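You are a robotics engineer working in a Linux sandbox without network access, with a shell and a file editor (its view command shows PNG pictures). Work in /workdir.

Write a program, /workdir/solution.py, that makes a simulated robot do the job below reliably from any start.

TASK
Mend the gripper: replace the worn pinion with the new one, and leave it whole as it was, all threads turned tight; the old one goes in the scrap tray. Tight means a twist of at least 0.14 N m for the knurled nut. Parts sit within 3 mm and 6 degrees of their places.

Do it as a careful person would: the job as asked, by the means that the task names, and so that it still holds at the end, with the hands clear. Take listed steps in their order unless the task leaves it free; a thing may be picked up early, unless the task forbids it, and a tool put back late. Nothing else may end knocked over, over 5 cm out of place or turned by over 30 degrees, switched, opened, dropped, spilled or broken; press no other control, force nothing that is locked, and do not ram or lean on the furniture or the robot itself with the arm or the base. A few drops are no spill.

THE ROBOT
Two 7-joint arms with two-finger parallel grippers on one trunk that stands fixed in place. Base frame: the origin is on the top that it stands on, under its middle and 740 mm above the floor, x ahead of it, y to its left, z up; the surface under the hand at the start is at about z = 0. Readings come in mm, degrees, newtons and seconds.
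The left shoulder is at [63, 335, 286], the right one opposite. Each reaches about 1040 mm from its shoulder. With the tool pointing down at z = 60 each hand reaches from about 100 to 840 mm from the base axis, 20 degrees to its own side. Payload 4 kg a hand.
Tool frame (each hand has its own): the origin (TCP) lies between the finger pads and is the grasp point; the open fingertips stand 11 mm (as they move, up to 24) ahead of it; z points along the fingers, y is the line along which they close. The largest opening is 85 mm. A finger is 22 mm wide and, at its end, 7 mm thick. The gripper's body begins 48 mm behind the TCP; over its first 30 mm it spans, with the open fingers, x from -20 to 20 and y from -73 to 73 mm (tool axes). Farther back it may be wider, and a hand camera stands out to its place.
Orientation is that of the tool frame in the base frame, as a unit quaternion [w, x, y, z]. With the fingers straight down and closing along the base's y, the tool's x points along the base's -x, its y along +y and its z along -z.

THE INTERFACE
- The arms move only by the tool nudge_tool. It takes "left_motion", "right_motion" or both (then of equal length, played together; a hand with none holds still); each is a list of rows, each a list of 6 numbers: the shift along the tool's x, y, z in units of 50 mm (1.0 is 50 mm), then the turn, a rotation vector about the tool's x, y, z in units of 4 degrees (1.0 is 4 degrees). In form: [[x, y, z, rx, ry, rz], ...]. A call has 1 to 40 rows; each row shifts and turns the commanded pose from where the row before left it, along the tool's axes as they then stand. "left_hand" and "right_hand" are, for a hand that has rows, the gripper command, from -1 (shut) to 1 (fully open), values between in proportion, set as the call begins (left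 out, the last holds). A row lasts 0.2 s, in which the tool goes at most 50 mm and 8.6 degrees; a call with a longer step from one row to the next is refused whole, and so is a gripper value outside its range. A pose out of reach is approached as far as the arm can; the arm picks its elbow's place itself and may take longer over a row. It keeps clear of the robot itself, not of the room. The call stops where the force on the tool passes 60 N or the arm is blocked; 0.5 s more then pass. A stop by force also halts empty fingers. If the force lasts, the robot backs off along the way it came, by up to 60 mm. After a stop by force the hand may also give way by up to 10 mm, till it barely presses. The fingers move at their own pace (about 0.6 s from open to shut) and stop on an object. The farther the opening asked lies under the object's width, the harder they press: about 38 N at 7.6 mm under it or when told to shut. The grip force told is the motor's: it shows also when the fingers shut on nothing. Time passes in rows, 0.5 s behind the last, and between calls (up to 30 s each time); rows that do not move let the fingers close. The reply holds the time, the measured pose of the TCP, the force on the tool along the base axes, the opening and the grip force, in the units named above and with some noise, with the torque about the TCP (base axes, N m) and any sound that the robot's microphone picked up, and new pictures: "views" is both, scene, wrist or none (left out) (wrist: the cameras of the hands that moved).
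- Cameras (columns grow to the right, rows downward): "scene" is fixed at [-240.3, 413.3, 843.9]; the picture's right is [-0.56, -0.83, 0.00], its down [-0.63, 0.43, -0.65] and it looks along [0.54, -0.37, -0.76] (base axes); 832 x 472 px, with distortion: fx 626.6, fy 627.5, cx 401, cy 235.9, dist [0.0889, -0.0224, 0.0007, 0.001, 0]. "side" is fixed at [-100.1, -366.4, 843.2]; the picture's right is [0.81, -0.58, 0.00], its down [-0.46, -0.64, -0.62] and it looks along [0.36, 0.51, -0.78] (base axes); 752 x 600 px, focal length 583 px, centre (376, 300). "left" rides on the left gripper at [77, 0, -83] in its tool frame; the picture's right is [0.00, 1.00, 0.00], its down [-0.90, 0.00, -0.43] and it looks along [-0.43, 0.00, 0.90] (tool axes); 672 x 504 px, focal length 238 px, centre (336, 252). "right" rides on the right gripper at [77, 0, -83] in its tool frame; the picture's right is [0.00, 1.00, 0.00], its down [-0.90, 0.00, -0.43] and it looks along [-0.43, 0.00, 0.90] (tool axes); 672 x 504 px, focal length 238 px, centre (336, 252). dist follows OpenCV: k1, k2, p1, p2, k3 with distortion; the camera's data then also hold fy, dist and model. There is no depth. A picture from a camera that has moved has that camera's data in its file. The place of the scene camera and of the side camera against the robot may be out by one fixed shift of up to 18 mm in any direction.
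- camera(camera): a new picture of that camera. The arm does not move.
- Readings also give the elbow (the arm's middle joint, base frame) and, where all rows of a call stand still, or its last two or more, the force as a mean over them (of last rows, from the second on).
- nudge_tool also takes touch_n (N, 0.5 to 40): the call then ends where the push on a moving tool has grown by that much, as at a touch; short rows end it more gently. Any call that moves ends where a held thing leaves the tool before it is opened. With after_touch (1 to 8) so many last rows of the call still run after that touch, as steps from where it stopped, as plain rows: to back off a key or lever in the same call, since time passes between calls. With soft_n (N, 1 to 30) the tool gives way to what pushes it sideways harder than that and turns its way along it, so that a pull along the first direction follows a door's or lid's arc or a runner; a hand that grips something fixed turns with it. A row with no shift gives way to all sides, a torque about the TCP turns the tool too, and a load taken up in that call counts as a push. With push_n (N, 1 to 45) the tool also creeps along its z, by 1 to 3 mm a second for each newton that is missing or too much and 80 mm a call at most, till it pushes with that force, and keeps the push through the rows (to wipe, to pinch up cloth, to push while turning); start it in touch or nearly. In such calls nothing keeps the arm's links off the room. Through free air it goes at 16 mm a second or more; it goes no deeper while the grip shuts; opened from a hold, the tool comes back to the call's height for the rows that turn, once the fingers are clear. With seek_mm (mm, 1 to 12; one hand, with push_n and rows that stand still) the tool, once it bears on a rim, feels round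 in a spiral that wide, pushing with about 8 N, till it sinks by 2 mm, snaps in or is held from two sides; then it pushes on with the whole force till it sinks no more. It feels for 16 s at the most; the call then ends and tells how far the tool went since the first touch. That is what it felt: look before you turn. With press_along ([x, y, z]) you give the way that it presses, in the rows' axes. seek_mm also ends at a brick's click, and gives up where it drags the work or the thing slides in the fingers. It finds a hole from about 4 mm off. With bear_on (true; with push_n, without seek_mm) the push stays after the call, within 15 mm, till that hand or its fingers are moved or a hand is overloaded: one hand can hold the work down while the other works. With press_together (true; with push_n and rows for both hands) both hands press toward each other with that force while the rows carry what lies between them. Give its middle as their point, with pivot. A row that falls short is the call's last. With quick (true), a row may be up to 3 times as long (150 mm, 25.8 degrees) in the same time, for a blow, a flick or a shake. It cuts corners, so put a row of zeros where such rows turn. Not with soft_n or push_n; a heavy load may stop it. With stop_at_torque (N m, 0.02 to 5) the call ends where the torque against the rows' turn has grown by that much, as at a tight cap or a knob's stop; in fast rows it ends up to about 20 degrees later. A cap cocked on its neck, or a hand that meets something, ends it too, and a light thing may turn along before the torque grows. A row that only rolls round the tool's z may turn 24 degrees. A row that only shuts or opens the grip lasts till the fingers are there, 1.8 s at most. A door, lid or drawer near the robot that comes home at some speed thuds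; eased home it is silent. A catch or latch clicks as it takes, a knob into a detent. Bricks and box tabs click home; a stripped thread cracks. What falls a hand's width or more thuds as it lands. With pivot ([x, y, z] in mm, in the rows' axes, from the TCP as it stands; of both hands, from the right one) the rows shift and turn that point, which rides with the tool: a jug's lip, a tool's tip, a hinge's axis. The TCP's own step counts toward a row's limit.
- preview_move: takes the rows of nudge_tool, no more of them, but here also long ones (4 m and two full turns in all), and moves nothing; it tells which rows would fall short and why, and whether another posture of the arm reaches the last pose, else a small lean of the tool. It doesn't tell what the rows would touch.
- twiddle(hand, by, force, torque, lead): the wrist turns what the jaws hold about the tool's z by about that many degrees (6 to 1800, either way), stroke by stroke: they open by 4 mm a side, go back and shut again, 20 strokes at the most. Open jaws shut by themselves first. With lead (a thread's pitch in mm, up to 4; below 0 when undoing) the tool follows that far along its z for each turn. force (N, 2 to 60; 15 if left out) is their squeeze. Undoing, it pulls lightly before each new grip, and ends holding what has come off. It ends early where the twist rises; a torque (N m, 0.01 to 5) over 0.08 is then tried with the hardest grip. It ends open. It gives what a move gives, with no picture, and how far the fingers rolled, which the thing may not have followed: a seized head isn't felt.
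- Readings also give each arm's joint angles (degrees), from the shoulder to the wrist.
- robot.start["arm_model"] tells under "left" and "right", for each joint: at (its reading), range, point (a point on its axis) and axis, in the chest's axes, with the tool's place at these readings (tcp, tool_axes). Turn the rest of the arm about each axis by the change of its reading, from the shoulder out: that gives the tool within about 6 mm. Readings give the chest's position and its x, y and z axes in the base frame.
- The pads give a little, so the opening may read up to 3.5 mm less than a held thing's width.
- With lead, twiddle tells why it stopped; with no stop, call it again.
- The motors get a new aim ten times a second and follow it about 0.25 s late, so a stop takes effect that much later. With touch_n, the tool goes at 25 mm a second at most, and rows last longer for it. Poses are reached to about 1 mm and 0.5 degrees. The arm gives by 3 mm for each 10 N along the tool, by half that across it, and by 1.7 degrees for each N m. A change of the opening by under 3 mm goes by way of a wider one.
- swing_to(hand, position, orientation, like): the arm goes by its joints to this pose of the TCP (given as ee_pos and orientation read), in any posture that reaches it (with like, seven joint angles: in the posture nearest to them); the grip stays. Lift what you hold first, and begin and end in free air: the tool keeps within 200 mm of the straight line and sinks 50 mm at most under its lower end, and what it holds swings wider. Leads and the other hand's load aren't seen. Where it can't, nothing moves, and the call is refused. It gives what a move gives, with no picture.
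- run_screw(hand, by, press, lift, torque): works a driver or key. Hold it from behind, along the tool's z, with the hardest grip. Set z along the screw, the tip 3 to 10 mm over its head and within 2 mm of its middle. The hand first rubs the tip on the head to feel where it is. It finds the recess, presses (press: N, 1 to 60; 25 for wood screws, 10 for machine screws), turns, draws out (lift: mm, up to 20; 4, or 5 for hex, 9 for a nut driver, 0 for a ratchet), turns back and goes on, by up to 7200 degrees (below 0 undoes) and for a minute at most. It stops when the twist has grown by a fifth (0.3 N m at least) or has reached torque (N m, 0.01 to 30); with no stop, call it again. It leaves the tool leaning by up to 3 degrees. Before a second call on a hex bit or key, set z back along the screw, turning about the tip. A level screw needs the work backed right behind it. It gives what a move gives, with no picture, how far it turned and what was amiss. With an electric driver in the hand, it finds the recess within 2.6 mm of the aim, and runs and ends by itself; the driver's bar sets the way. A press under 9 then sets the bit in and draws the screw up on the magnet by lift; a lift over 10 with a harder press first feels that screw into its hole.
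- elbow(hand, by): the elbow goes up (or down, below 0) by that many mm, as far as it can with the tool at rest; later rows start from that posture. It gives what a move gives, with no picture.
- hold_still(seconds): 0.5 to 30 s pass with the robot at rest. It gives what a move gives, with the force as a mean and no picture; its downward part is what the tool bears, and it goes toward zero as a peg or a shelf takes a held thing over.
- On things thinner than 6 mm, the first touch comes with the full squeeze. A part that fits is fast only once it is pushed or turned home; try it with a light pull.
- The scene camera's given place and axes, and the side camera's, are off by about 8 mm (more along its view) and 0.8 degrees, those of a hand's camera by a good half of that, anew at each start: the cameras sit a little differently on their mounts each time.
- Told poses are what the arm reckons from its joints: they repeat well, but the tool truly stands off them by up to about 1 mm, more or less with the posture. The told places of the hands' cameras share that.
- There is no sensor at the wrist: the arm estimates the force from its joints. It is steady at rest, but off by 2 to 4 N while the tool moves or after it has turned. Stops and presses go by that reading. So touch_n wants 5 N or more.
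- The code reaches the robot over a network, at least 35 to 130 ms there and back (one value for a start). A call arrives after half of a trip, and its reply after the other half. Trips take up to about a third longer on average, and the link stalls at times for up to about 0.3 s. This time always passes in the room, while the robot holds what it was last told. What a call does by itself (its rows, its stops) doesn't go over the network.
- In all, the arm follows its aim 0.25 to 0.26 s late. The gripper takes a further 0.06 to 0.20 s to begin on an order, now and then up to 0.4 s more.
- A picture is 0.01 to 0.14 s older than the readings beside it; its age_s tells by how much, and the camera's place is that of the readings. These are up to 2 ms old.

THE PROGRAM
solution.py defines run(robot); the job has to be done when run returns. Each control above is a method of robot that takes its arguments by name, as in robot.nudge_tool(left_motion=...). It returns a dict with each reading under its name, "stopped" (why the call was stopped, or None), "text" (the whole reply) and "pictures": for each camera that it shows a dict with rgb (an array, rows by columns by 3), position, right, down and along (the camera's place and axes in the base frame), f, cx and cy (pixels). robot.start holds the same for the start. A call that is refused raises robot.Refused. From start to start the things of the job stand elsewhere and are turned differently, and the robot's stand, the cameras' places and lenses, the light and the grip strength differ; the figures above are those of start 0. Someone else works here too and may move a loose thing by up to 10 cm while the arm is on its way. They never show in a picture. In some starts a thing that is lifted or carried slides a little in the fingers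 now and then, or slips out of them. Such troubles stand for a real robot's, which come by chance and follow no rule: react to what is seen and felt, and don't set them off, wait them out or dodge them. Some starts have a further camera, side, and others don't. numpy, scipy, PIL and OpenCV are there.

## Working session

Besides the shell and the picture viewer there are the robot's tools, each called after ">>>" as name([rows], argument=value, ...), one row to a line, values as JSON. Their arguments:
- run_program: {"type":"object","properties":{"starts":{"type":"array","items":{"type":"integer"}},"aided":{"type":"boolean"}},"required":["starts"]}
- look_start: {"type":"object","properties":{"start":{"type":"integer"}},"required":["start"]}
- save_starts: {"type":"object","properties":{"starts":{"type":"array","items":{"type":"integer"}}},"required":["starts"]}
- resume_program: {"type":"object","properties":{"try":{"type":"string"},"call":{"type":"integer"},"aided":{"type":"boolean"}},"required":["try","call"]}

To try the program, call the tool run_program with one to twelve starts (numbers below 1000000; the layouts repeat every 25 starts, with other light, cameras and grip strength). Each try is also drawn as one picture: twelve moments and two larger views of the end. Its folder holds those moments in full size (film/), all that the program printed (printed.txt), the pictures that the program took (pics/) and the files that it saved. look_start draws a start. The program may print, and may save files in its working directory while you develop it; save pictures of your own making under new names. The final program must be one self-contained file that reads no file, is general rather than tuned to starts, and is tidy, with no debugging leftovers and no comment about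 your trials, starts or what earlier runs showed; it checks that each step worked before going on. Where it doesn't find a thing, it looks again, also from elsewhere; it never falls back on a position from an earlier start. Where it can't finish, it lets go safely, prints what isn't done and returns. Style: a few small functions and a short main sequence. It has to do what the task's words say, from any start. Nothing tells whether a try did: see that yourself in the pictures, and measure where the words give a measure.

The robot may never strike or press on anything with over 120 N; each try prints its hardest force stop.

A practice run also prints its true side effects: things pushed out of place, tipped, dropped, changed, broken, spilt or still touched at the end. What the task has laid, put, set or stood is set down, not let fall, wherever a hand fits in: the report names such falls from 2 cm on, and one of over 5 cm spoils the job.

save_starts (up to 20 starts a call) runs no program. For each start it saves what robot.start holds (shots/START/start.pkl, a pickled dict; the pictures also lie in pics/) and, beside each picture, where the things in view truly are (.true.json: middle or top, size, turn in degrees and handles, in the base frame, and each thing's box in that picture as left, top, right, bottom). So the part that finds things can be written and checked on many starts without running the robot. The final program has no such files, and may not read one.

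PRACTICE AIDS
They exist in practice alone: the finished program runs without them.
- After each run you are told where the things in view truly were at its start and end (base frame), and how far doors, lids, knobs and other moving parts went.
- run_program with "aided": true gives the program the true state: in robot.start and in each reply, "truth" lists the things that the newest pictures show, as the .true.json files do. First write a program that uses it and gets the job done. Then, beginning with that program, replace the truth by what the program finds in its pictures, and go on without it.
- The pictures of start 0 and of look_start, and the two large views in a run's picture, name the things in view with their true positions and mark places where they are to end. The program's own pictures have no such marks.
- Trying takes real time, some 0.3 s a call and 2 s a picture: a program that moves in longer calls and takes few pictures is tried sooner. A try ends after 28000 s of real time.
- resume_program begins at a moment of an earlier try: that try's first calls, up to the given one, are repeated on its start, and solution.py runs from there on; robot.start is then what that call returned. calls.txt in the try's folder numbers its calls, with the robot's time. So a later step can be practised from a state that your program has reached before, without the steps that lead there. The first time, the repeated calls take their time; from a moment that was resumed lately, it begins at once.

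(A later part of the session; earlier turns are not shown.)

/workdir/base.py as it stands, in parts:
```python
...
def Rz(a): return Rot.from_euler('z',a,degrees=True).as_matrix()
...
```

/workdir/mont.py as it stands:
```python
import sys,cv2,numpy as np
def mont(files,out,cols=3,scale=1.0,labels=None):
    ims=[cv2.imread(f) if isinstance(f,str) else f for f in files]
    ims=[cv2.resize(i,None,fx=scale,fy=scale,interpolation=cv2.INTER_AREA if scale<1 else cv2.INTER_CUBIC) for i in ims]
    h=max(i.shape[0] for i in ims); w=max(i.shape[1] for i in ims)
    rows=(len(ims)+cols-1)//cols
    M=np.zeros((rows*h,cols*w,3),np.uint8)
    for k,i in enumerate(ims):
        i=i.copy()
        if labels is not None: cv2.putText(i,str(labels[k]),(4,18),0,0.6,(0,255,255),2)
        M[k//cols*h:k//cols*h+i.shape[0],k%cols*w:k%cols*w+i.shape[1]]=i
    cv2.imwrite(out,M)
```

```bash
cd /workdir; grep -v '^   ' runs/006_start0/printed.txt | sed 's/\["right joints allow a turn about the tool.s z of://' | cut -c1-260; python3 -c "
from mont import *
import glob
f=sorted(glob.glob('runs/006_start0/pics/*right.png'))
print(f)
mont(f[1:13],'v/b.png',4,0.75)
"
```

```text
go [300  60 300] | t 1.8 real 2 [300.2, 60.0, 299.6] yaw 0.1 z [ 0.  -0.1] F [0.8, 0.7, -1.2] M [-0.06, 0.22, -0.18] gap 85.2 0.1 J [49.8, 21.9, -12.7, 81.2, 4.9, 77.6, 117.4] None  [350.0, -110.0]"]
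go [243.9 106.3 150. ] | t 5.7 real 6 [244.2, 105.9, 149.0] yaw -120.0 z [-0.2 -0.1] F [2.4, 3.6, -0.1] M [-0.46, 0.43, 0.13] gap 34.0 0.0 J [76.0, 31.8, 13.9, 95.0, -9.1, 54.5, 1.2] None  [210.0, -240.0]"]
roll -120 0 | t 8.0 real 9 [244.7, 106.4, 149.6] yaw 119.6 z [0.1 0.2] F [2.4, 4.2, 0.1] M [-0.59, 0.49, -0.04] gap 34.0 0.1 J [106.5, 47.2, 69.6, 96.4, -46.9, 70.5, -86.3] None  [10.0, -360.0]"]
go [243.9 106.3  96. ] | t 9.5 real 12 [244.3, 105.6, 96.0] yaw 119.9 z [ 0. -0.] F [2.1, 4.5, -0.3] M [-0.45, 0.37, 0.06] gap 34.0 0.0 J [104.3, 51.0, 64.8, 99.7, -51.3, 64.4, -83.0] None  [0.0, -360.0]"]
grip 17 | t 10.5 real 13 [244.2, 105.6, 96.1] yaw 119.9 z [ 0. -0.] F [2.1, 4.5, -0.5] M [-0.38, 0.39, 0.06] gap 21.6 14.6 J [104.4, 51.0, 64.8, 99.7, -51.3, 64.4, -82.9] None  [0.0, -360.0]"]
roll 288 0.8 | t 14.9 real 28 [242.9, 105.8, 96.4] yaw 48.3 z [0.1 0. ] F [-4.6, -2.9, -1.3] M [0.39, 0.12, -0.21] gap 21.2 14.6 J [30.3, 57.4, -68.6, 96.9, 57.7, 68.2, 113.7] None  [360.0, -70.0]"]
grip 30 | t 16.9 real 34 [243.0, 105.8, 96.5] yaw 48.6 z [0.1 0.2] F [0.5, -0.9, -1.0] M [0.16, 0.16, -0.12] gap 30.4 0.1 J [30.4, 57.3, -68.5, 96.9, 57.7, 68.2, 114.1] None  [360.0, -70.0]"]
roll -288 0 | t 21.6 real 39 [244.0, 106.8, 97.2] yaw 119.9 z [0.2 0. ] F [1.9, 3.9, -0.5] M [-0.53, 0.22, 0.17] gap 30.4 0.1 J [105.2, 51.8, 66.5, 99.8, -52.5, 65.4, -82.1] None  [0.0, -360.0]"]
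grip 17 | t 22.6 real 43 [244.2, 106.4, 97.3] yaw 119.7 z [-0.1 -0.1] F [1.6, 3.5, -0.3] M [-0.42, 0.33, 0.25] gap 21.9 18.7 J [105.0, 51.9, 66.4, 99.4, -52.2, 65.8, -82.4] None  [0.0, -360.0]"]
roll 288 0.8 | t 27.0 real 56 [243.8, 106.1, 97.9] yaw 48.2 z [0.3 0.1] F [-3.5, 0.2, -2.8] M [0.18, 0.09, -0.29] gap 21.9 18.2 J [29.2, 60.4, -73.2, 96.8, 61.3, 72.0, 111.2] None  [360.0, -70.0]"]
grip 30 | t 28.2 real 59 [244.6, 106.6, 98.6] yaw 47.9 z [ 0.1 -0.2] F [-1.0, -0.7, -0.5] M [0.13, -0.13, -0.12] gap 30.4 0.0 J [29.4, 60.4, -73.0, 96.2, 60.8, 72.4, 111.6] None  [360.0, -70.0]"]
roll -288 0 | t 32.8 real 63 [244.2, 106.9, 97.9] yaw 119.8 z [0.1 0.1] F [1.5, 4.9, -0.9] M [-0.62, 0.07, 0.06] gap 30.4 0.2 J [103.1, 49.1, 61.6, 99.5, -48.6, 62.4, -85.2] None  [20.0, -360.0]"]
grip 17 | t 33.8 real 65 [244.1, 106.7, 97.8] yaw 119.8 z [ 0. -0.] F [1.2, 4.1, -0.9] M [-0.52, 0.15, 0.11] gap 21.6 14.1 J [103.1, 49.1, 61.5, 99.5, -48.6, 62.4, -85.2] None  [20.0, -360.0]"]
roll 288 0.8 | t 38.2 real 76 [244.3, 106.4, 98.6] yaw 47.9 z [0. 0.] F [-1.4, 0.3, -3.4] M [-0.01, 0.16, 0.09] gap 21.2 13.9 J [30.2, 57.5, -68.9, 96.4, 57.5, 68.8, 113.8] None  [360.0, -70.0]"]
grip 30 | t 39.4 real 78 [244.2, 106.2, 99.9] yaw 47.9 z [0. 0.] F [0.0, -0.4, -0.5] M [0.01, 0.02, 0.1] gap 30.4 0.0 J [30.2, 57.3, -68.8, 96.4, 57.4, 68.8, 113.9] None  [360.0, -70.0]"]
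roll -288 0 | t 43.9 real 81 [244.5, 106.2, 99.8] yaw 119.8 z [0.  0.3] F [2.0, 4.6, -1.1] M [-0.53, 0.2, 0.12] gap 30.4 0.1 J [104.4, 50.5, 64.7, 99.7, -50.9, 64.3, -83.3] None  [10.0, -360.0]"]
grip 17 | t 45.1 real 84 [244.3, 106.3, 99.8] yaw 119.9 z [0.  0.3] F [1.9, 4.4, -1.1] M [-0.55, 0.22, 0.09] gap 21.9 18.5 J [104.3, 50.4, 64.6, 99.6, -50.8, 64.3, -83.3] None  [10.0, -360.0]"]
roll 288 0.8 | t 49.5 real 95 [244.2, 106.2, 100.2] yaw 48.2 z [0.1 0. ] F [-2.0, -0.7, -1.4] M [0.27, -0.2, -0.11] gap 21.9 18.1 J [30.2, 57.4, -69.1, 96.4, 57.7, 69.0, 113.9] None  [360.0, -70.0]"]
grip 30 | t 50.8 real 97 [244.7, 106.2, 100.8] yaw 48.1 z [0.1 0. ] F [-0.8, -1.4, -0.8] M [0.26, -0.03, -0.1] gap 30.4 0.1 J [30.2, 57.3, -69.1, 96.4, 57.5, 69.0, 113.9] None  [360.0, -70.0]"]
roll -288 0 | t 55.3 real 101 [244.1, 107.2, 100.2] yaw 119.7 z [0.1 0.2] F [3.3, 3.9, -1.0] M [-0.46, 0.48, -0.04] gap 30.4 0.0 J [104.5, 50.5, 64.8, 99.5, -50.8, 64.4, -83.6] None  [10.0, -360.0]"]
grip 17 | t 56.3 real 103 [244.5, 106.5, 100.4] yaw 119.7 z [-0.1 -0.1] F [2.8, 3.8, -0.8] M [-0.28, 0.42, 0.1] gap 21.6 14.5 J [104.3, 50.5, 64.7, 99.2, -50.5, 64.8, -83.6] None  [10.0, -360.0]"]
roll 288 0.8 | t 60.7 real 114 [244.3, 106.4, 100.9] yaw 48.2 z [ 0.  -0.1] F [-1.7, 0.4, -4.0] M [0.24, -0.18, -0.04] gap 21.6 13.8 J [30.2, 57.5, -69.3, 96.3, 57.6, 69.3, 114.0] None  [360.0, -70.0]"]
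grip 30 | t 61.8 real 117 [244.2, 106.4, 102.0] yaw 48.1 z [ 0.  -0.1] F [-0.9, -0.4, -1.9] M [0.1, -0.27, -0.14] gap 30.4 0.1 J [30.2, 57.3, -69.2, 96.2, 57.4, 69.3, 114.0] None  [360.0, -70.0]"]
roll -288 0 | t 66.4 real 121 [244.4, 106.4, 101.8] yaw 120.0 z [ 0. -0.] F [2.7, 4.8, -0.8] M [-0.48, 0.36, 0.25] gap 30.4 0.1 J [104.3, 50.3, 64.7, 99.2, -50.3, 64.7, -83.6] None  [10.0, -360.0]"]
grip 17 | t 67.6 real 123 [244.1, 106.5, 101.8] yaw 119.7 z [0.2 0. ] F [2.2, 4.6, -0.7] M [-0.4, 0.28, 0.15] gap 21.6 17.9 J [104.5, 50.2, 64.7, 99.4, -50.3, 64.4, -83.8] None  [10.0, -360.0]"]
roll 288 0.8 | t 72.1 real 133 [244.3, 106.7, 102.7] yaw 48.2 z [ 0.2 -0.1] F [-1.5, -1.0, -2.8] M [0.24, -0.06, -0.01] gap 21.6 18.0 J [30.1, 57.3, -69.4, 96.3, 57.5, 69.3, 113.9] None  [360.0, -70.0]"]
go [243.9 106.3 103.3] | t 73.1 real 136 [244.3, 106.7, 102.7] yaw 47.9 z [ 0.2 -0.1] F [-0.7, 0.3, -10.3] M [0.23, -0.04, -0.04] gap 21.6 18.3 J [30.3, 57.2, -69.2, 96.1, 57.3, 69.4, 113.8] None  [360.0, -70.0]"]
go [243.9 106.3 100.8] | t 73.9 real 138 [244.2, 106.7, 102.7] yaw 47.9 z [ 0.2 -0.1] F [-1.0, -1.9, -3.5] M [0.21, -0.03, -0.01] gap 21.6 18.1 J [30.3, 57.2, -69.2, 96.1, 57.3, 69.4, 113.8] None  [360.0, -70.0]"]
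grip 30 | t 74.9 real 140 [244.3, 106.8, 102.9] yaw 47.9 z [ 0.2 -0.1] F [-0.2, -1.2, -1.8] M [0.37, 0.0, -0.01] gap 30.4 0.1 J [30.3, 57.2, -69.2, 96.1, 57.3, 69.4, 113.8] None  [360.0, -70.0]"]
roll -288 0 | t 79.4 real 143 [243.9, 106.9, 103.6] yaw 119.9 z [0.1 0.2] F [1.5, 4.1, -0.5] M [-0.43, 0.23, 0.04] gap 30.4 0.1 J [103.9, 49.1, 63.1, 99.3, -48.9, 63.4, -84.9] None  [20.0, -360.0]"]
grip 17 | t 80.4 real 145 [244.9, 106.1, 103.1] yaw 120.2 z [0.2 0.1] F [1.3, 3.8, -0.5] M [-0.39, 0.34, 0.01] gap 21.9 18.1 J [103.7, 49.1, 62.9, 99.4, -48.8, 63.4, -84.6] None  [20.0, -360.0]"]
roll 288 0.8 | t 84.8 real 157 [243.9, 106.0, 104.1] yaw 48.0 z [ 0.  -0.1] F [-2.1, -1.6, -2.3] M [0.3, 0.02, -0.27] gap 21.9 18.0 J [29.3, 59.3, -72.7, 96.2, 59.8, 72.0, 112.2] None  [360.0, -70.0]"]
go [243.9 106.3 104.1] | t 85.9 real 160 [243.9, 105.9, 104.1] yaw 47.8 z [ 0.  -0.1] F [-0.5, -0.5, -7.4] M [0.37, 0.03, -0.22] gap 21.9 18.4 J [29.4, 59.2, -72.5, 96.2, 59.6, 71.9, 112.1] None  [360.0, -70.0]"]
go [243.9 106.3 101.6] | t 86.7 real 162 [243.9, 106.0, 104.1] yaw 47.8 z [ 0.  -0.1] F [-0.3, -2.1, -2.8] M [0.32, 0.03, -0.22] gap 21.9 17.7 J [29.4, 59.2, -72.5, 96.2, 59.6, 71.9, 112.1] None  [360.0, -70.0]"]
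grip 30 | t 87.9 real 164 [243.9, 106.0, 104.1] yaw 47.8 z [ 0.  -0.1] F [-0.2, -1.8, -1.7] M [0.33, 0.05, -0.21] gap 29.6 0.0 J [29.4, 59.2, -72.4, 96.2, 59.6, 71.8, 112.1] None  [360.0, -70.0]"]
roll -288 0 | t 92.3 real 168 [244.3, 106.2, 104.7] yaw 119.7 z [0.  0.3] F [0.5, 4.6, 0.4] M [-0.55, 0.09, 0.14] gap 29.6 0.0 J [103.9, 49.0, 63.2, 99.4, -48.9, 63.5, -84.8] None  [20.0, -360.0]"]
grip 17 | t 93.4 real 171 [244.2, 106.7, 104.2] yaw 120.0 z [0.  0.3] F [-0.8, 5.3, 0.9] M [-0.62, 0.07, 0.19] gap 21.2 14.9 J [103.8, 49.0, 63.0, 99.4, -48.8, 63.4, -84.7] None  [20.0, -360.0]"]
roll 288 0.8 | t 97.8 real 182 [244.7, 106.4, 105.1] yaw 48.2 z [0.2 0.2] F [-0.7, -0.4, -1.7] M [0.24, 0.01, -0.02] gap 21.2 15.0 J [29.2, 59.2, -72.8, 96.2, 59.8, 71.9, 112.3] None  [360.0, -70.0]"]
go [243.9 106.3 104.9] | t 98.8 real 185 [244.5, 106.2, 108.3] yaw 47.9 z [0.2 0.2] F [0.5, -1.5, -1.8] M [0.24, 0.11, -0.07] gap 21.2 14.3 J [29.2, 58.9, -72.8, 96.0, 59.4, 72.2, 112.3] None  [360.0, -70.0]"]
free 2304
go [243.9 106.3 150. ] | t 99.8 real 187 [244.6, 106.1, 153.4] yaw 47.9 z [0.2 0.2] F [-0.4, -0.6, -0.8] M [0.16, -0.03, -0.12] gap 21.2 15.2 J [28.4, 55.2, -75.7, 93.0, 55.1, 76.5, 115.2] None  [360.0, -70.0]"]
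go [300 -60 150] | t 101.9 real 191 [301.1, -60.5, 153.0] yaw -0.2 z [ 0.2 -0. ] F [1.2, 1.8, -0.3] M [-0.19, 0.13, 0.01] gap 21.2 14.8 J [0.2, 41.8, -74.9, 114.1, 46.7, 62.5, 83.3] None  [360.0, -120.0]"]
go [300 -60  46] | t 103.3 real 192 [299.8, -59.5, 48.2] yaw -0.1 z [ 0.1 -0.1] F [0.7, 0.7, -0.6] M [-0.13, 0.08, -0.21] gap 21.2 14.6 J [8.8, 50.9, -61.1, 120.5, 62.6, 50.1, 71.2] None  [360.0, -110.0]"]
go [300 -60  32] | t 105.2 real 195 [300.4, -60.5, 40.5] yaw -0.1 z [ 0.1 -0.1] F [0.4, 0.3, 0.7] M [-0.02, 0.13, 0.21] gap 21.2 14.5 J [9.2, 51.6, -60.0, 120.9, 64.0, 49.2, 70.3] stopped in row 6 (right hand): the force on the tool changed by as much as was a
grip 40 | t 106.4 real 197 [300.4, -60.5, 40.5] yaw -0.1 z [ 0.1 -0.1] F [0.6, 0.4, 0.1] M [0.03, 0.1, 0.23] gap 40.5 0.0 J [9.2, 51.6, -60.0, 120.9, 64.0, 49.2, 70.3] None  [360.0, -110.0]"]
go [300 -60 110] | t 107.6 real 199 [299.5, -60.1, 110.6] yaw -0.1 z [ 0.2 -0. ] F [0.0, 0.0, -1.5] M [-0.05, 0.06, 0.3] gap 40.5 0.0 J [3.9, 44.8, -69.1, 117.4, 52.3, 56.7, 79.0] None  [360.0, -110.0]"]
go [300. -60. 150.] | t 108.7 real 200 [300.2, -59.9, 150.0] yaw -0.1 z [ 0.2 -0.1] F [0.7, 0.3, -0.1] M [0.06, 0.23, 0.23] gap 40.5 0.0 J [0.8, 41.5, -74.0, 114.3, 46.6, 61.7, 83.4] None  [360.0, -120.0]"]
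go [188.1  57.7 150. ] | t 112.5 real 203 [187.9, 58.5, 150.6] yaw -119.9 z [0.  0.2] F [3.0, 3.0, 0.4] M [-0.13, 0.62, 0.39] gap 34.3 0.1 J [44.7, 29.9, -38.4, 106.3, 23.3, 51.8, -34.0] None  [210.0, -250.0]"]
roll -120 0 | t 114.5 real 206 [187.1, 58.8, 151.0] yaw 119.7 z [-0.1  0.2] F [2.0, 3.9, 0.4] M [-0.33, 0.38, 0.29] gap 34.3 0.0 J [106.8, 30.6, 50.7, 108.6, -29.2, 54.5, -102.6] None  [90.0, -360.0]"]
go [188.1  57.7  96. ] | t 115.9 real 208 [187.8, 58.0, 96.1] yaw 120.1 z [-0.1  0.1] F [0.8, 3.7, 0.0] M [-0.39, 0.15, 0.45] gap 34.3 0.1 J [102.5, 35.8, 45.3, 112.2, -35.1, 46.6, -97.4] None  [70.0, -360.0]"]
grip 17 | t 117.2 real 210 [188.2, 58.3, 96.4] yaw 120.1 z [0.1 0.1] F [2.3, 5.8, 0.0] M [-0.39, 0.18, 0.33] gap 21.6 14.8 J [102.6, 35.8, 45.3, 112.2, -35.1, 46.4, -97.4] None  [70.0, -360.0]"]
roll 288 0.8 | t 121.7 real 222 [188.6, 58.1, 97.2] yaw 48.3 z [-0.   0.1] F [-1.3, -2.0, -1.4] M [0.2, -0.45, 0.18] gap 21.6 14.9 J [30.2, 52.0, -69.2, 109.5, 56.7, 61.9, 104.2] None  [360.0, -80.0]"]
grip 30 | t 122.9 real 225 [187.8, 57.3, 97.2] yaw 48.2 z [-0.   0.1] F [-1.3, -1.3, -1.1] M [0.13, -0.31, 0.14] gap 30.4 0.0 J [30.2, 51.9, -69.2, 109.6, 56.6, 61.8, 104.0] None  [360.0, -80.0]"]
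roll -288 0 | t 127.3 real 229 [187.7, 58.0, 97.7] yaw 119.7 z [-0.   0.2] F [0.7, 3.4, 0.8] M [-0.25, 0.09, 0.14] gap 30.4 0.0 J [110.3, 41.1, 59.1, 112.5, -45.1, 53.1, -87.9] None  [20.0, -360.0]"]
grip 17 | t 128.3 real 231 [188.5, 58.5, 97.4] yaw 119.9 z [-0.   0.2] F [2.7, 6.0, 0.6] M [-0.29, 0.12, 0.21] gap 21.9 18.8 J [110.1, 41.1, 59.0, 112.4, -45.0, 53.1, -87.8] None  [20.0, -360.0]"]
roll 288 0.8 | t 132.8 real 244 [188.4, 58.3, 98.1] yaw 47.9 z [0.1 0.3] F [1.1, -0.4, -4.2] M [0.29, -0.06, 0.15] gap 21.9 18.2 J [30.2, 52.0, -69.4, 109.6, 56.8, 62.0, 103.7] None  [360.0, -80.0]"]
grip 30 | t 134.2 real 247 [188.3, 58.4, 98.1] yaw 47.9 z [0.1 0.3] F [-0.4, -1.5, 0.0] M [0.26, 0.09, 0.03] gap 30.4 0.1 J [30.2, 51.9, -69.4, 109.5, 56.7, 62.0, 103.7] None  [360.0, -80.0]"]
roll -288 0 | t 138.6 real 250 [187.3, 58.1, 98.2] yaw 119.9 z [0.2 0.3] F [1.4, 3.3, 0.1] M [-0.28, 0.23, 0.38] gap 30.4 0.1 J [112.7, 43.3, 63.6, 112.7, -48.2, 55.6, -84.9] None  [0.0, -360.0]"]
grip 17 | t 139.6 real 253 [188.0, 58.4, 98.5] yaw 120.1 z [0.2 0.4] F [3.1, 5.1, -0.4] M [-0.28, -0.04, 0.3] gap 21.2 14.1 J [112.6, 43.2, 63.6, 112.7, -48.2, 55.4, -84.8] None  [0.0, -360.0]"]
roll 288 0.8 | t 144.0 real 263 [188.7, 58.2, 99.3] yaw 48.2 z [0.1 0.4] F [-0.5, -0.1, -3.3] M [0.37, -0.22, 0.26] gap 21.2 14.1 J [28.8, 55.3, -74.1, 109.5, 60.1, 66.0, 101.1] None  [360.0, -80.0]"]
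grip 30 | t 145.5 real 265 [187.4, 57.8, 99.8] yaw 48.0 z [-0.1  0.2] F [-1.3, -1.4, 0.1] M [0.36, -0.05, 0.17] gap 30.4 0.1 J [28.9, 55.3, -74.2, 109.4, 59.8, 66.2, 101.2] None  [360.0, -80.0]"]
roll -288 0 | t 149.9 real 269 [187.6, 58.7, 99.9] yaw 120.1 z [0.1 0.1] F [1.1, 3.3, -0.1] M [-0.31, 0.15, 0.22] gap 30.4 0.1 J [113.1, 43.8, 64.8, 112.3, -48.6, 56.8, -84.4] None  [0.0, -360.0]"]
grip 17 | t 151.1 real 272 [188.6, 58.0, 99.6] yaw 120.0 z [0.2 0.1] F [3.6, 2.6, 0.3] M [-0.34, 0.25, 0.13] gap 21.9 18.1 J [113.1, 43.8, 64.8, 112.4, -48.5, 56.6, -84.5] None  [0.0, -360.0]"]
roll 288 0.8 | t 155.5 real 285 [188.1, 57.9, 100.5] yaw 47.9 z [0.2 0.2] F [-1.3, -2.5, -4.9] M [0.5, -0.03, 0.15] gap 21.9 17.5 J [29.9, 52.4, -70.5, 109.3, 57.0, 63.1, 103.4] None  [360.0, -80.0]"]
grip 30 | t 156.8 real 287 [188.1, 57.8, 101.6] yaw 48.0 z [0.2 0.2] F [-0.2, -2.3, -1.0] M [0.37, -0.11, 0.18] gap 30.4 0.2 J [29.9, 52.3, -70.5, 109.3, 56.9, 63.1, 103.6] None  [360.0, -80.0]"]
roll -288 0 | t 161.3 real 291 [187.7, 58.5, 101.1] yaw 119.9 z [ 0.1 -0.1] F [1.8, 3.3, 1.4] M [-0.33, 0.54, 0.3] gap 30.4 0.0 J [111.5, 41.7, 61.1, 112.1, -45.6, 54.5, -87.5] None  [10.0, -360.0]"]
grip 17 | t 162.3 real 293 [188.1, 58.5, 101.1] yaw 119.9 z [ 0.1 -0.1] F [2.4, 3.9, 1.3] M [-0.31, 0.45, 0.33] gap 21.6 14.7 J [111.4, 41.7, 61.1, 112.1, -45.5, 54.5, -87.5] None  [10.0, -360.0]"]
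roll 288 0.8 | t 166.7 real 303 [188.6, 58.4, 102.0] yaw 48.3 z [-0.3  0. ] F [-1.1, -3.1, -1.5] M [0.53, -0.15, 0.33] gap 21.6 14.9 J [29.6, 52.6, -70.9, 109.0, 56.7, 63.5, 104.3] None  [360.0, -80.0]"]
grip 30 | t 168.3 real 304 [187.9, 58.4, 102.1] yaw 48.1 z [-0.2  0.1] F [-1.2, -2.6, -0.4] M [0.53, -0.04, 0.16] gap 30.4 0.0 J [29.7, 52.5, -70.8, 109.1, 56.7, 63.4, 104.0] None  [360.0, -80.0]"]
roll -288 0 | t 172.8 real 308 [187.8, 58.2, 102.3] yaw 120.0 z [0.2 0.3] F [0.2, 2.7, 0.1] M [-0.08, 0.13, 0.22] gap 30.4 0.0 J [113.7, 43.9, 65.8, 112.5, -48.8, 57.1, -84.1] None  [0.0, -360.0]"]
grip 17 | t 173.8 real 311 [188.2, 58.3, 102.0] yaw 120.1 z [0.2 0.4] F [1.6, 4.0, 0.9] M [-0.05, 0.03, 0.28] gap 21.9 15.8 J [113.6, 43.8, 65.7, 112.5, -48.8, 57.0, -84.0] None  [0.0, -360.0]"]
roll 288 0.8 | t 178.0 real 321 [188.4, 58.2, 102.8] yaw 48.4 z [-0.   0.1] F [0.5, -3.9, -3.8] M [0.47, -0.15, 0.19] gap 21.6 16.0 J [28.9, 54.8, -74.0, 109.0, 59.1, 66.3, 102.3] None  [360.0, -80.0]"]
go [188.1  57.7 103.3] | t 179.1 real 323 [188.5, 58.1, 102.9] yaw 48.3 z [-0.1  0.3] F [0.7, -0.1, -9.1] M [0.46, -0.1, 0.25] gap 21.6 16.3 J [28.7, 54.8, -74.1, 109.1, 59.0, 66.1, 102.2] None  [360.0, -80.0]"]
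go [188.1  57.7 100.8] | t 179.9 real 325 [188.4, 58.2, 102.9] yaw 48.3 z [-0.1  0.2] F [1.8, -1.9, -4.3] M [0.36, -0.11, 0.27] gap 21.6 15.7 J [28.8, 54.8, -74.0, 109.1, 59.0, 66.1, 102.2] None  [360.0, -80.0]"]
grip 30 | t 181.8 real 328 [188.4, 58.2, 102.8] yaw 48.4 z [-0.1  0.2] F [-1.3, -2.1, -0.4] M [0.36, -0.08, 0.14] gap 29.6 0.0 J [28.8, 54.8, -74.0, 109.1, 59.0, 66.1, 102.3] None  [360.0, -80.0]"]
roll -288 0 | t 186.3 real 331 [187.6, 57.6, 103.5] yaw 120.0 z [0.1 0.1] F [1.8, 4.0, 0.2] M [-0.4, 0.19, 0.49] gap 29.6 0.0 J [113.5, 43.6, 65.5, 112.3, -48.3, 57.3, -84.5] None  [0.0, -360.0]"]
grip 17 | t 187.6 real 334 [188.3, 57.8, 103.6] yaw 120.1 z [0.1 0.2] F [2.4, 4.5, 0.2] M [-0.43, 0.16, 0.34] gap 21.9 18.0 J [113.4, 43.6, 65.5, 112.3, -48.3, 57.2, -84.4] None  [0.0, -360.0]"]
roll 288 0.8 | t 191.8 real 343 [188.3, 58.1, 104.5] yaw 48.1 z [0.1 0. ] F [-0.6, -2.6, -1.9] M [0.44, -0.05, 0.12] gap 21.9 18.0 J [28.9, 54.7, -74.2, 109.0, 59.0, 66.6, 101.8] None  [360.0, -80.0]"]
go [188.1  57.7 104.1] | t 192.9 real 344 [188.3, 58.1, 104.5] yaw 48.1 z [0.1 0. ] F [-0.4, -0.6, -9.9] M [0.44, -0.04, 0.18] gap 21.9 18.4 J [28.9, 54.6, -74.2, 109.0, 59.0, 66.5, 101.8] None  [360.0, -80.0]"]
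go [188.1  57.7 101.6] | t 193.7 real 346 [188.3, 58.1, 104.5] yaw 48.1 z [0.1 0. ] F [-0.6, -2.7, -2.2] M [0.37, -0.01, 0.15] gap 21.9 17.9 J [28.9, 54.6, -74.2, 109.0, 59.0, 66.5, 101.9] None  [360.0, -80.0]"]
grip 30 | t 195.2 real 347 [188.3, 58.1, 104.5] yaw 48.1 z [0.1 0. ] F [-0.5, -1.7, -0.8] M [0.33, 0.06, 0.19] gap 29.6 0.1 J [28.9, 54.6, -74.2, 109.0, 59.0, 66.5, 101.9] None  [360.0, -80.0]"]
roll -288 0 | t 199.6 real 351 [187.6, 57.6, 104.6] yaw 120.0 z [0.  0.3] F [0.7, 3.7, -0.8] M [-0.32, 0.17, 0.43] gap 29.6 0.1 J [111.9, 41.4, 62.0, 112.2, -45.6, 55.0, -87.0] None  [10.0, -360.0]"]
grip 17 | t 200.8 real 353 [188.2, 58.1, 104.7] yaw 120.2 z [-0.   0.2] F [1.1, 4.6, -0.8] M [-0.5, 0.06, 0.37] gap 21.6 15.3 J [111.7, 41.5, 61.8, 112.1, -45.5, 55.1, -87.0] None  [10.0, -360.0]"]
roll 288 0.8 | t 205.2 real 362 [188.1, 58.0, 105.8] yaw 48.2 z [-0.1  0.2] F [-1.2, -1.5, -1.0] M [0.38, -0.09, 0.14] gap 21.6 14.0 J [28.5, 54.9, -74.8, 109.0, 59.0, 66.8, 101.9] None  [360.0, -80.0]"]
go [188.1  57.7 104.9] | t 206.2 real 364 [188.1, 57.9, 108.4] yaw 48.0 z [-0.1  0.2] F [-1.2, -1.5, -0.8] M [0.39, -0.11, 0.17] gap 21.6 14.6 J [28.4, 54.6, -75.0, 108.8, 58.7, 67.0, 102.0] None  [360.0, -80.0]"]
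free 2304
go [188.1  57.7 150. ] | t 207.2 real 365 [188.0, 57.8, 154.4] yaw 47.9 z [-0.1  0.2] F [-1.2, -2.2, -1.9] M [0.45, -0.04, 0.05] gap 21.6 14.6 J [26.6, 50.8, -79.1, 105.6, 53.2, 71.6, 105.6] None  [360.0, -80.0]"]
go [250 -60 150] | t 209.2 real 368 [250.0, -60.2, 153.3] yaw -0.1 z [0.1 0.2] F [-1.1, -0.9, -0.1] M [0.23, 0.15, 0.08] gap 21.6 14.7 J [3.2, 38.8, -77.1, 119.4, 45.2, 59.5, 76.2] None  [350.0, -130.0]"]
go [250 -60  46] | t 210.7 real 370 [249.7, -59.4, 49.4] yaw 0.1 z [0.1 0.1] F [-1.1, -0.4, -0.2] M [0.2, -0.07, 0.34] gap 21.6 15.1 J [14.2, 48.0, -60.6, 126.3, 63.6, 46.3, 61.8] None  [360.0, -120.0]"]
go [250 -60  32] | t 212.5 real 374 [249.9, -59.5, 40.9] yaw 0.1 z [0.1 0.1] F [-0.2, 0.4, -0.6] M [-0.06, 0.02, -0.06] gap 21.6 15.0 J [15.0, 48.8, -59.2, 126.6, 65.3, 45.3, 60.5] stopped in row 6 (right hand): the force on the tool changed by as much as was 
grip 40 | t 213.6 real 375 [249.8, -59.6, 40.9] yaw 0.1 z [0.1 0.1] F [-0.1, 0.2, -0.9] M [-0.07, -0.02, -0.08] gap 40.5 0.1 J [15.0, 48.8, -59.2, 126.6, 65.3, 45.3, 60.5] None  [360.0, -120.0]"]
go [250 -60 110] | t 214.8 real 377 [249.8, -60.4, 110.1] yaw 0.1 z [0.1 0.2] F [0.6, 0.0, -1.7] M [-0.06, -0.07, -0.15] gap 40.5 0.0 J [7.8, 41.8, -70.1, 123.1, 51.7, 53.2, 71.2] None  [360.0, -130.0]"]
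go [250. -60. 150.] | t 215.8 real 377 [249.9, -59.9, 150.1] yaw 0.1 z [0.1 0.2] F [0.0, 0.4, -1.1] M [0.11, 0.05, -0.16] gap 40.5 0.0 J [3.8, 38.5, -76.0, 119.7, 45.2, 58.6, 76.5] None  [350.0, -130.0]"]
go [216.  82. 130.] | t 217.8 real 380 [216.3, 82.0, 129.8] yaw 41.0 z [-0.4  0.1] F [0.5, -1.3, 0.0] M [0.25, 0.03, -0.13] gap 46.4 0.1 J [28.2, 53.9, -73.9, 101.1, 55.1, 70.4, 103.1] None  [360.0, -80.0]"]
go [216.  82.  77.] | t 220.4 real 384 [215.9, 83.0, 92.2] yaw 41.0 z [-0.4 -0. ] F [-0.4, 0.2, 1.5] M [0.0, 0.14, -0.01] gap 46.4 0.3 J [29.7, 56.6, -70.2, 103.1, 58.6, 66.3, 100.8] stopped in row 6 (right hand): the force on the tool changed by as much as wa
grip 28 | t 221.7 real 386 [217.2, 81.0, 94.3] yaw 40.9 z [-0.  -0.3] F [0.3, -1.3, 4.4] M [0.07, -0.05, -0.03] gap 28.1 1.6 J [29.6, 56.2, -70.3, 103.2, 58.5, 66.6, 100.8] None  [360.0, -80.0]"]
go [216.  82. 105.] | t 223.1 real 388 [215.9, 80.6, 105.4] yaw 40.9 z [-0.3  0. ] F [0.1, 0.5, -0.5] M [0.07, 0.07, 0.1] gap 27.5 0.0 J [29.0, 55.3, -71.3, 102.9, 57.2, 67.3, 101.6] None  [360.0, -80.0]"]
go [216.  82. 150.] | t 224.2 real 390 [216.1, 80.8, 151.2] yaw 40.9 z [-0.3  0. ] F [-0.4, 0.0, -1.4] M [0.12, 0.08, -0.05] gap 27.5 0.1 J [27.6, 51.6, -74.8, 99.8, 52.3, 71.9, 105.0] None  [360.0, -80.0]"]
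go [160 -70 150] | t 226.0 real 392 [159.7, -71.3, 150.3] yaw -0.2 z [0.3 0.2] F [0.4, 1.4, -1.2] M [-0.17, 0.12, 0.12] gap 27.5 0.1 J [11.7, 31.2, -78.5, 128.4, 40.5, 52.2, 63.8] None  [280.0, -160.0]"]
go [160 -70  33] | t 227.6 real 393 [159.8, -71.7, 33.1] yaw -0.2 z [ 0.2 -0. ] F [0.2, 2.4, -1.0] M [-0.26, -0.02, 0.22] gap 27.5 0.1 J [32.5, 42.6, -51.2, 136.5, 69.5, 34.5, 39.2] None  [360.0, -150.0]"]
go [160 -70  19] | t 229.5 real 394 [160.7, -71.1, 23.8] yaw -0.2 z [ 0.2 -0. ] F [0.6, -0.5, 1.4] M [0.1, 0.19, 0.06] gap 27.5 0.0 J [33.9, 43.8, -49.1, 136.8, 72.9, 33.4, 36.4] stopped in row 7 (right hand): the force on the tool changed by as much as was as
grip 50 | t 230.7 real 395 [160.6, -71.2, 23.7] yaw -0.2 z [ 0.2 -0. ] F [0.2, -0.4, 0.4] M [0.01, 0.19, 0.1] gap 50.3 0.0 J [33.9, 43.8, -49.1, 136.8, 72.9, 33.4, 36.4] None  [360.0, -150.0]"]
go [160 -70 110] | t 232.0 real 397 [159.4, -70.2, 110.4] yaw -0.2 z [0.2 0.2] F [-0.7, -0.5, 0.7] M [0.11, -0.04, -0.09] gap 50.3 0.0 J [19.6, 33.9, -68.5, 131.8, 47.5, 45.1, 58.2] None  [350.0, -160.0]"]
go [160. -70. 150.] | t 233.0 real 398 [159.3, -69.8, 149.9] yaw -0.2 z [0.2 0.1] F [0.8, 0.4, 1.1] M [-0.14, 0.19, -0.11] gap 50.3 0.0 J [12.4, 30.5, -77.1, 128.1, 39.5, 51.6, 65.2] None  [290.0, -160.0]"]
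go [216.  82. 150.] | t 234.9 real 400 [215.4, 81.9, 149.9] yaw 41.2 z [-0.1 -0.1] F [-1.4, -2.9, 1.2] M [0.24, -0.16, -0.17] gap 85.2 0.1 J [28.3, 51.4, -74.2, 99.5, 52.2, 71.9, 105.3] None  [360.0, -80.0]"]
go [216.  82. 110.] | t 235.9 real 403 [215.3, 82.4, 109.7] yaw 41.1 z [ 0.2 -0.2] F [-0.7, -1.3, 1.1] M [0.16, -0.07, 0.0] gap 85.2 0.1 J [29.8, 54.2, -70.5, 102.4, 56.2, 67.2, 102.3] None  [360.0, -80.0]"]
go [261.3 121.4 110. ] | t 236.9 real 404 [260.3, 121.8, 109.6] yaw 41.1 z [-0.1 -0.1] F [-1.3, -2.2, 0.1] M [0.18, -0.23, -0.06] gap 85.2 0.1 J [30.5, 58.6, -69.8, 91.3, 57.0, 72.2, 110.5] None  [360.0, -70.0]"]
go [216.  82. 110.] | t 240.2 real 407 [215.1, 82.6, 109.5] yaw -48.9 z [ 0.  -0.3] F [0.7, 1.7, 0.8] M [-0.25, 0.35, -0.05] gap 85.2 0.0 J [37.4, 43.0, -51.1, 102.5, 40.5, 55.1, 25.3] None  [280.0, -170.0]"]
['runs/006_start0/pics/000_right.png', 'runs/006_start0/pics/005_right.png', 'runs/006_start0/pics/057_right.png', 'runs/006_start0/pics/062_right.png', 'runs/006_start0/pics/067_right.png', 'runs/006_start0/pics/112_right.png', 'runs/006_start0/pics/117_right.png', 'runs/006_start0/pics/119_right.png', 'runs/006_start0/pics/120_right.png', 'runs/006_start0/pics/122_right.png', 'runs/006_start0/pics/125_right.png', 'runs/006_start0/pics/129_right.png', 'runs/006_start0/pics/131_right.png', 'runs/006_start0/pics/133_right.png', 'runs/006_start0/pics/134_right.png', 'runs/006_start0/pics/135_right.png']
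```

View /workdir/v/b.png

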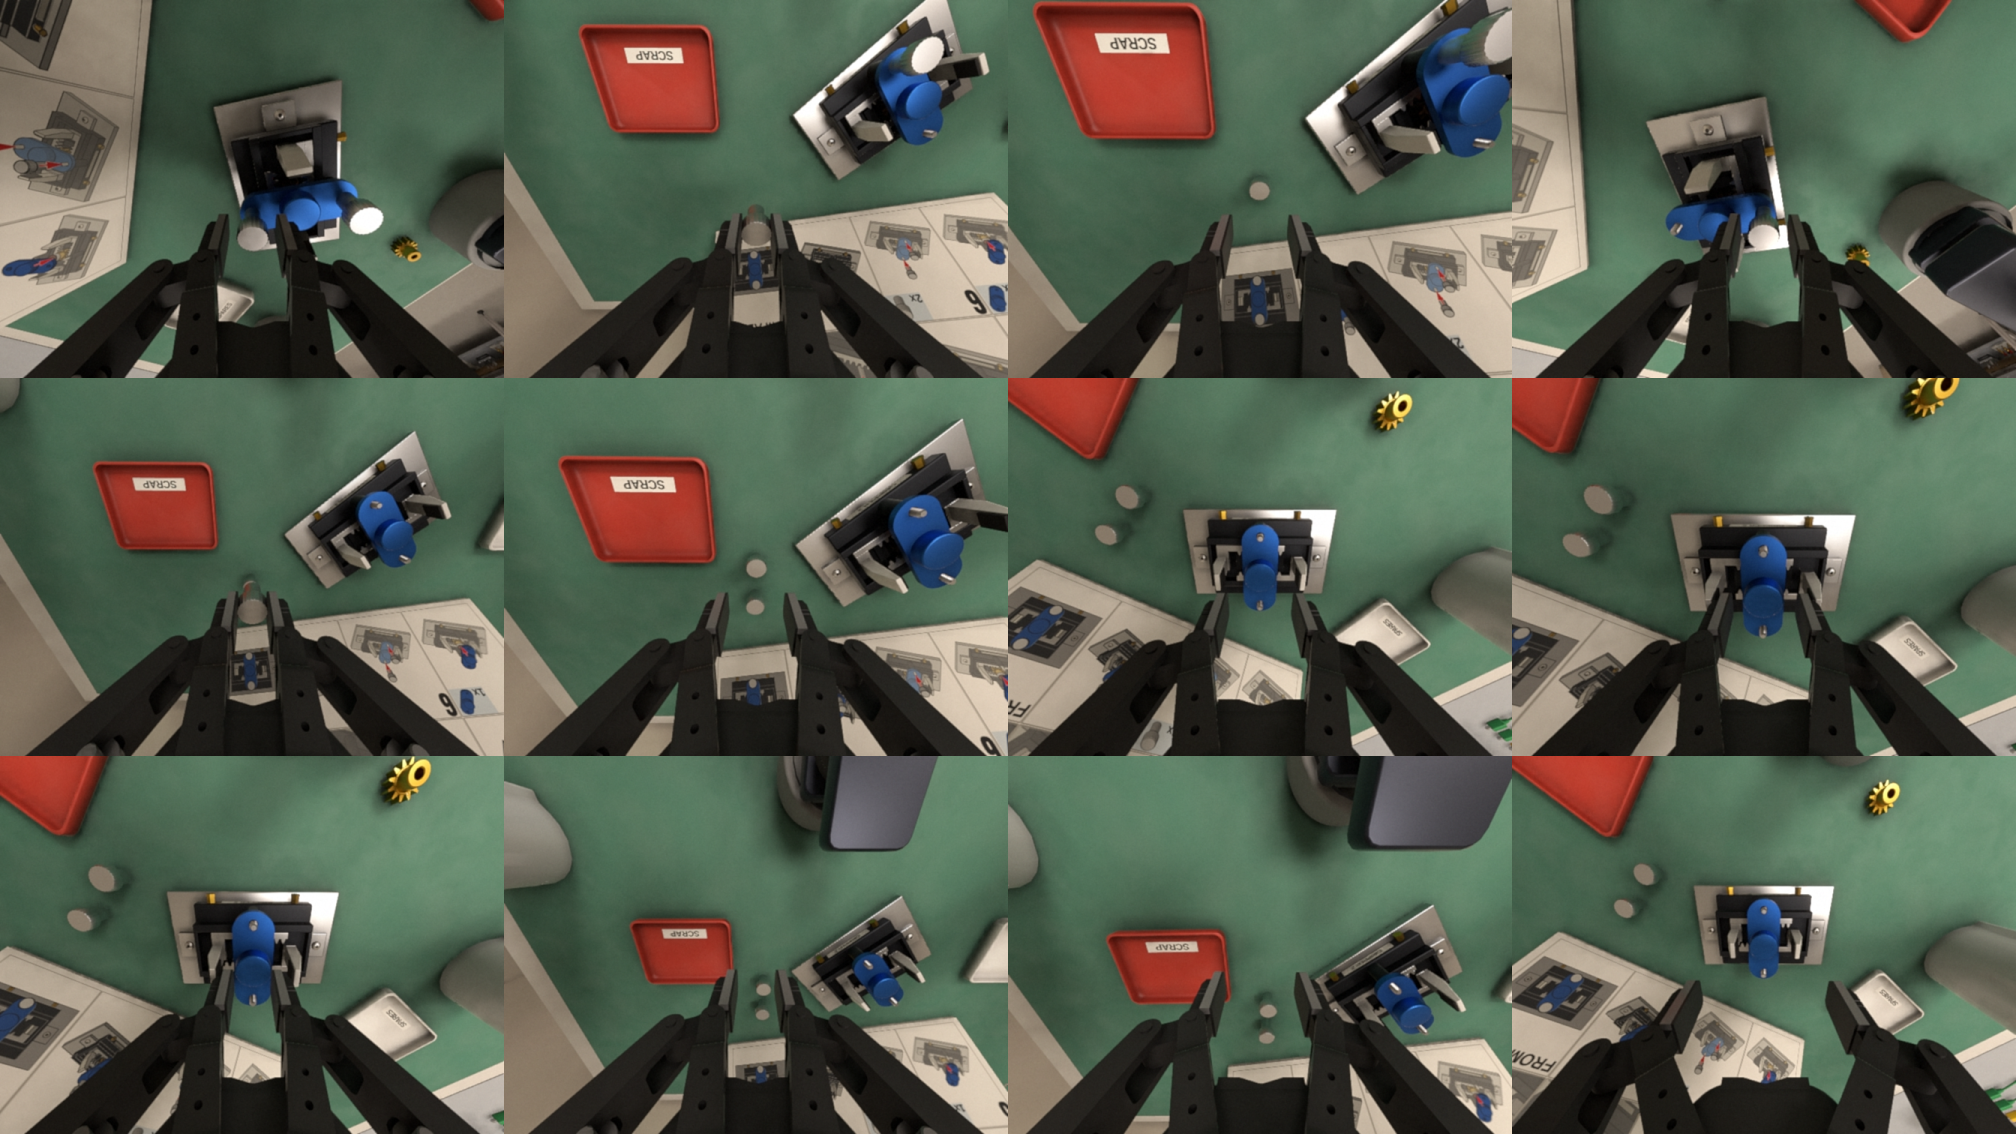

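```bash
cd /workdir; grep -n -e 'finger rack' -e '^go \[216' runs/006_start0/printed.txt | cut -c1-90 | head -24; cat > tools.py <<'E'
import json,cv2,numpy as np,glob
from mont import mont
from base import Rz
def load(f):
    c=json.load(open(f[:-4]+'.json'))
    c={k:(np.array(v) if isinstance(v,list) else v) for k,v in c.items()}
    c['rgb']=cv2.imread(f)[:,:,::-1].copy(); return c
def proj(c,P):
    d=np.asarray(P,float)-c['position']
    z=d@c['along']
    return np.stack([c['cx']+c['f']*(d@c['right'])/z,c['cy']+c['f']*(d@c['down'])/z],-1)
def rect(c,H,yaw,z,w=60,h=55,s=6,grid=True):
    X,Y=np.meshgrid(np.arange(-w*s,w*s+1)/s,-np.arange(-h*s,h*s+1)/s)
    P=np.stack([X,Y,0*X],-1)@Rz(yaw).T+[H[0],H[1],z]
    uv=proj(c,P).astype(np.float32)
    im=cv2.remap(c['rgb'],uv[...,0],uv[...,1],cv2.INTER_CUBIC)[:,:,::-1].copy()
    im=(255*(im/255.)**0.7).astype(np.uint8)
    if grid:
        for x in range(-w//10*10+10,w,10):
            for y in range(-h//10*10+10,h,10):
                cv2.drawMarker(im,((x+w)*s,(h-y)*s),(0,0,255) if x and y else (0,255,0),cv2.MARKER_CROSS,5)
    return im
E
python3 -c "
from tools import *
R='runs/003_start0/pics/'
ims=[rect(load(R+'007_right.png'),(216,82),-49,78),rect(load(R+'011_right.png'),(216,82),-49,78),rect(load('runs/004_start0/pics/008_right.png'),(216,82),-49,78)]
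a=cv2.imread('runs/006_start0/pics/120_right.png')[150:390,216:456]
b=cv2.imread('runs/006_start0/pics/122_right.png')[150:390,216:456]
c=cv2.imread('runs/006_start0/pics/135_right.png')[150:390,216:456]
ims+=[(255*(cv2.resize(x,None,fx=2.75,fy=2.75,interpolation=cv2.INTER_CUBIC)/255.)**.6).astype(np.uint8) for x in (a,b,c)]
mont(ims,'v/b.png',3,0.85)
"
```

```text
52:     finger rack [218.0, 71.0, 52.0] [72.0, 29.0, 52.0] -49.0 0
53:     finger rack [215.0, 94.0, 52.0] [72.0, 29.0, 52.0] 131.0 0
113:     finger rack [218.0, 70.0, 52.0] [72.0, 29.0, 52.0] -49.0 0
114:     finger rack [215.0, 94.0, 52.0] [72.0, 29.0, 52.0] 131.0 0
124:go [216.  82. 130.] | t 217.8 real 380 [216.3, 82.0, 129.8] yaw 41.0 z [-0.4  0.1] F [
125:go [216.  82.  77.] | t 220.4 real 384 [215.9, 83.0, 92.2] yaw 41.0 z [-0.4 -0. ] F [-
127:go [216.  82. 105.] | t 223.1 real 388 [215.9, 80.6, 105.4] yaw 40.9 z [-0.3  0. ] F [
129:     finger rack [213.0, 75.0, 52.0] [72.0, 29.0, 52.0] -49.0 0
130:     finger rack [218.0, 91.0, 52.0] [72.0, 29.0, 52.0] 131.0 0
139:go [216.  82. 150.] | t 224.2 real 390 [216.1, 80.8, 151.2] yaw 40.9 z [-0.3  0. ] F [
150:     finger rack [213.0, 75.0, 52.0] [72.0, 29.0, 52.0] -49.0 0
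151:     finger rack [218.0, 91.0, 52.0] [72.0, 29.0, 52.0] 131.0 0
161:go [216.  82. 150.] | t 234.9 real 400 [215.4, 81.9, 149.9] yaw 41.2 z [-0.1 -0.1] F [
163:     finger rack [213.0, 75.0, 52.0] [72.0, 29.0, 52.0] -49.0 0
164:     finger rack [218.0, 91.0, 52.0] [72.0, 29.0, 52.0] 131.0 0
173:go [216.  82. 110.] | t 235.9 real 403 [215.3, 82.4, 109.7] yaw 41.1 z [ 0.2 -0.2] F [
175:go [216.  82. 110.] | t 240.2 real 407 [215.1, 82.6, 109.5] yaw -48.9 z [ 0.  -0.3] F 
```

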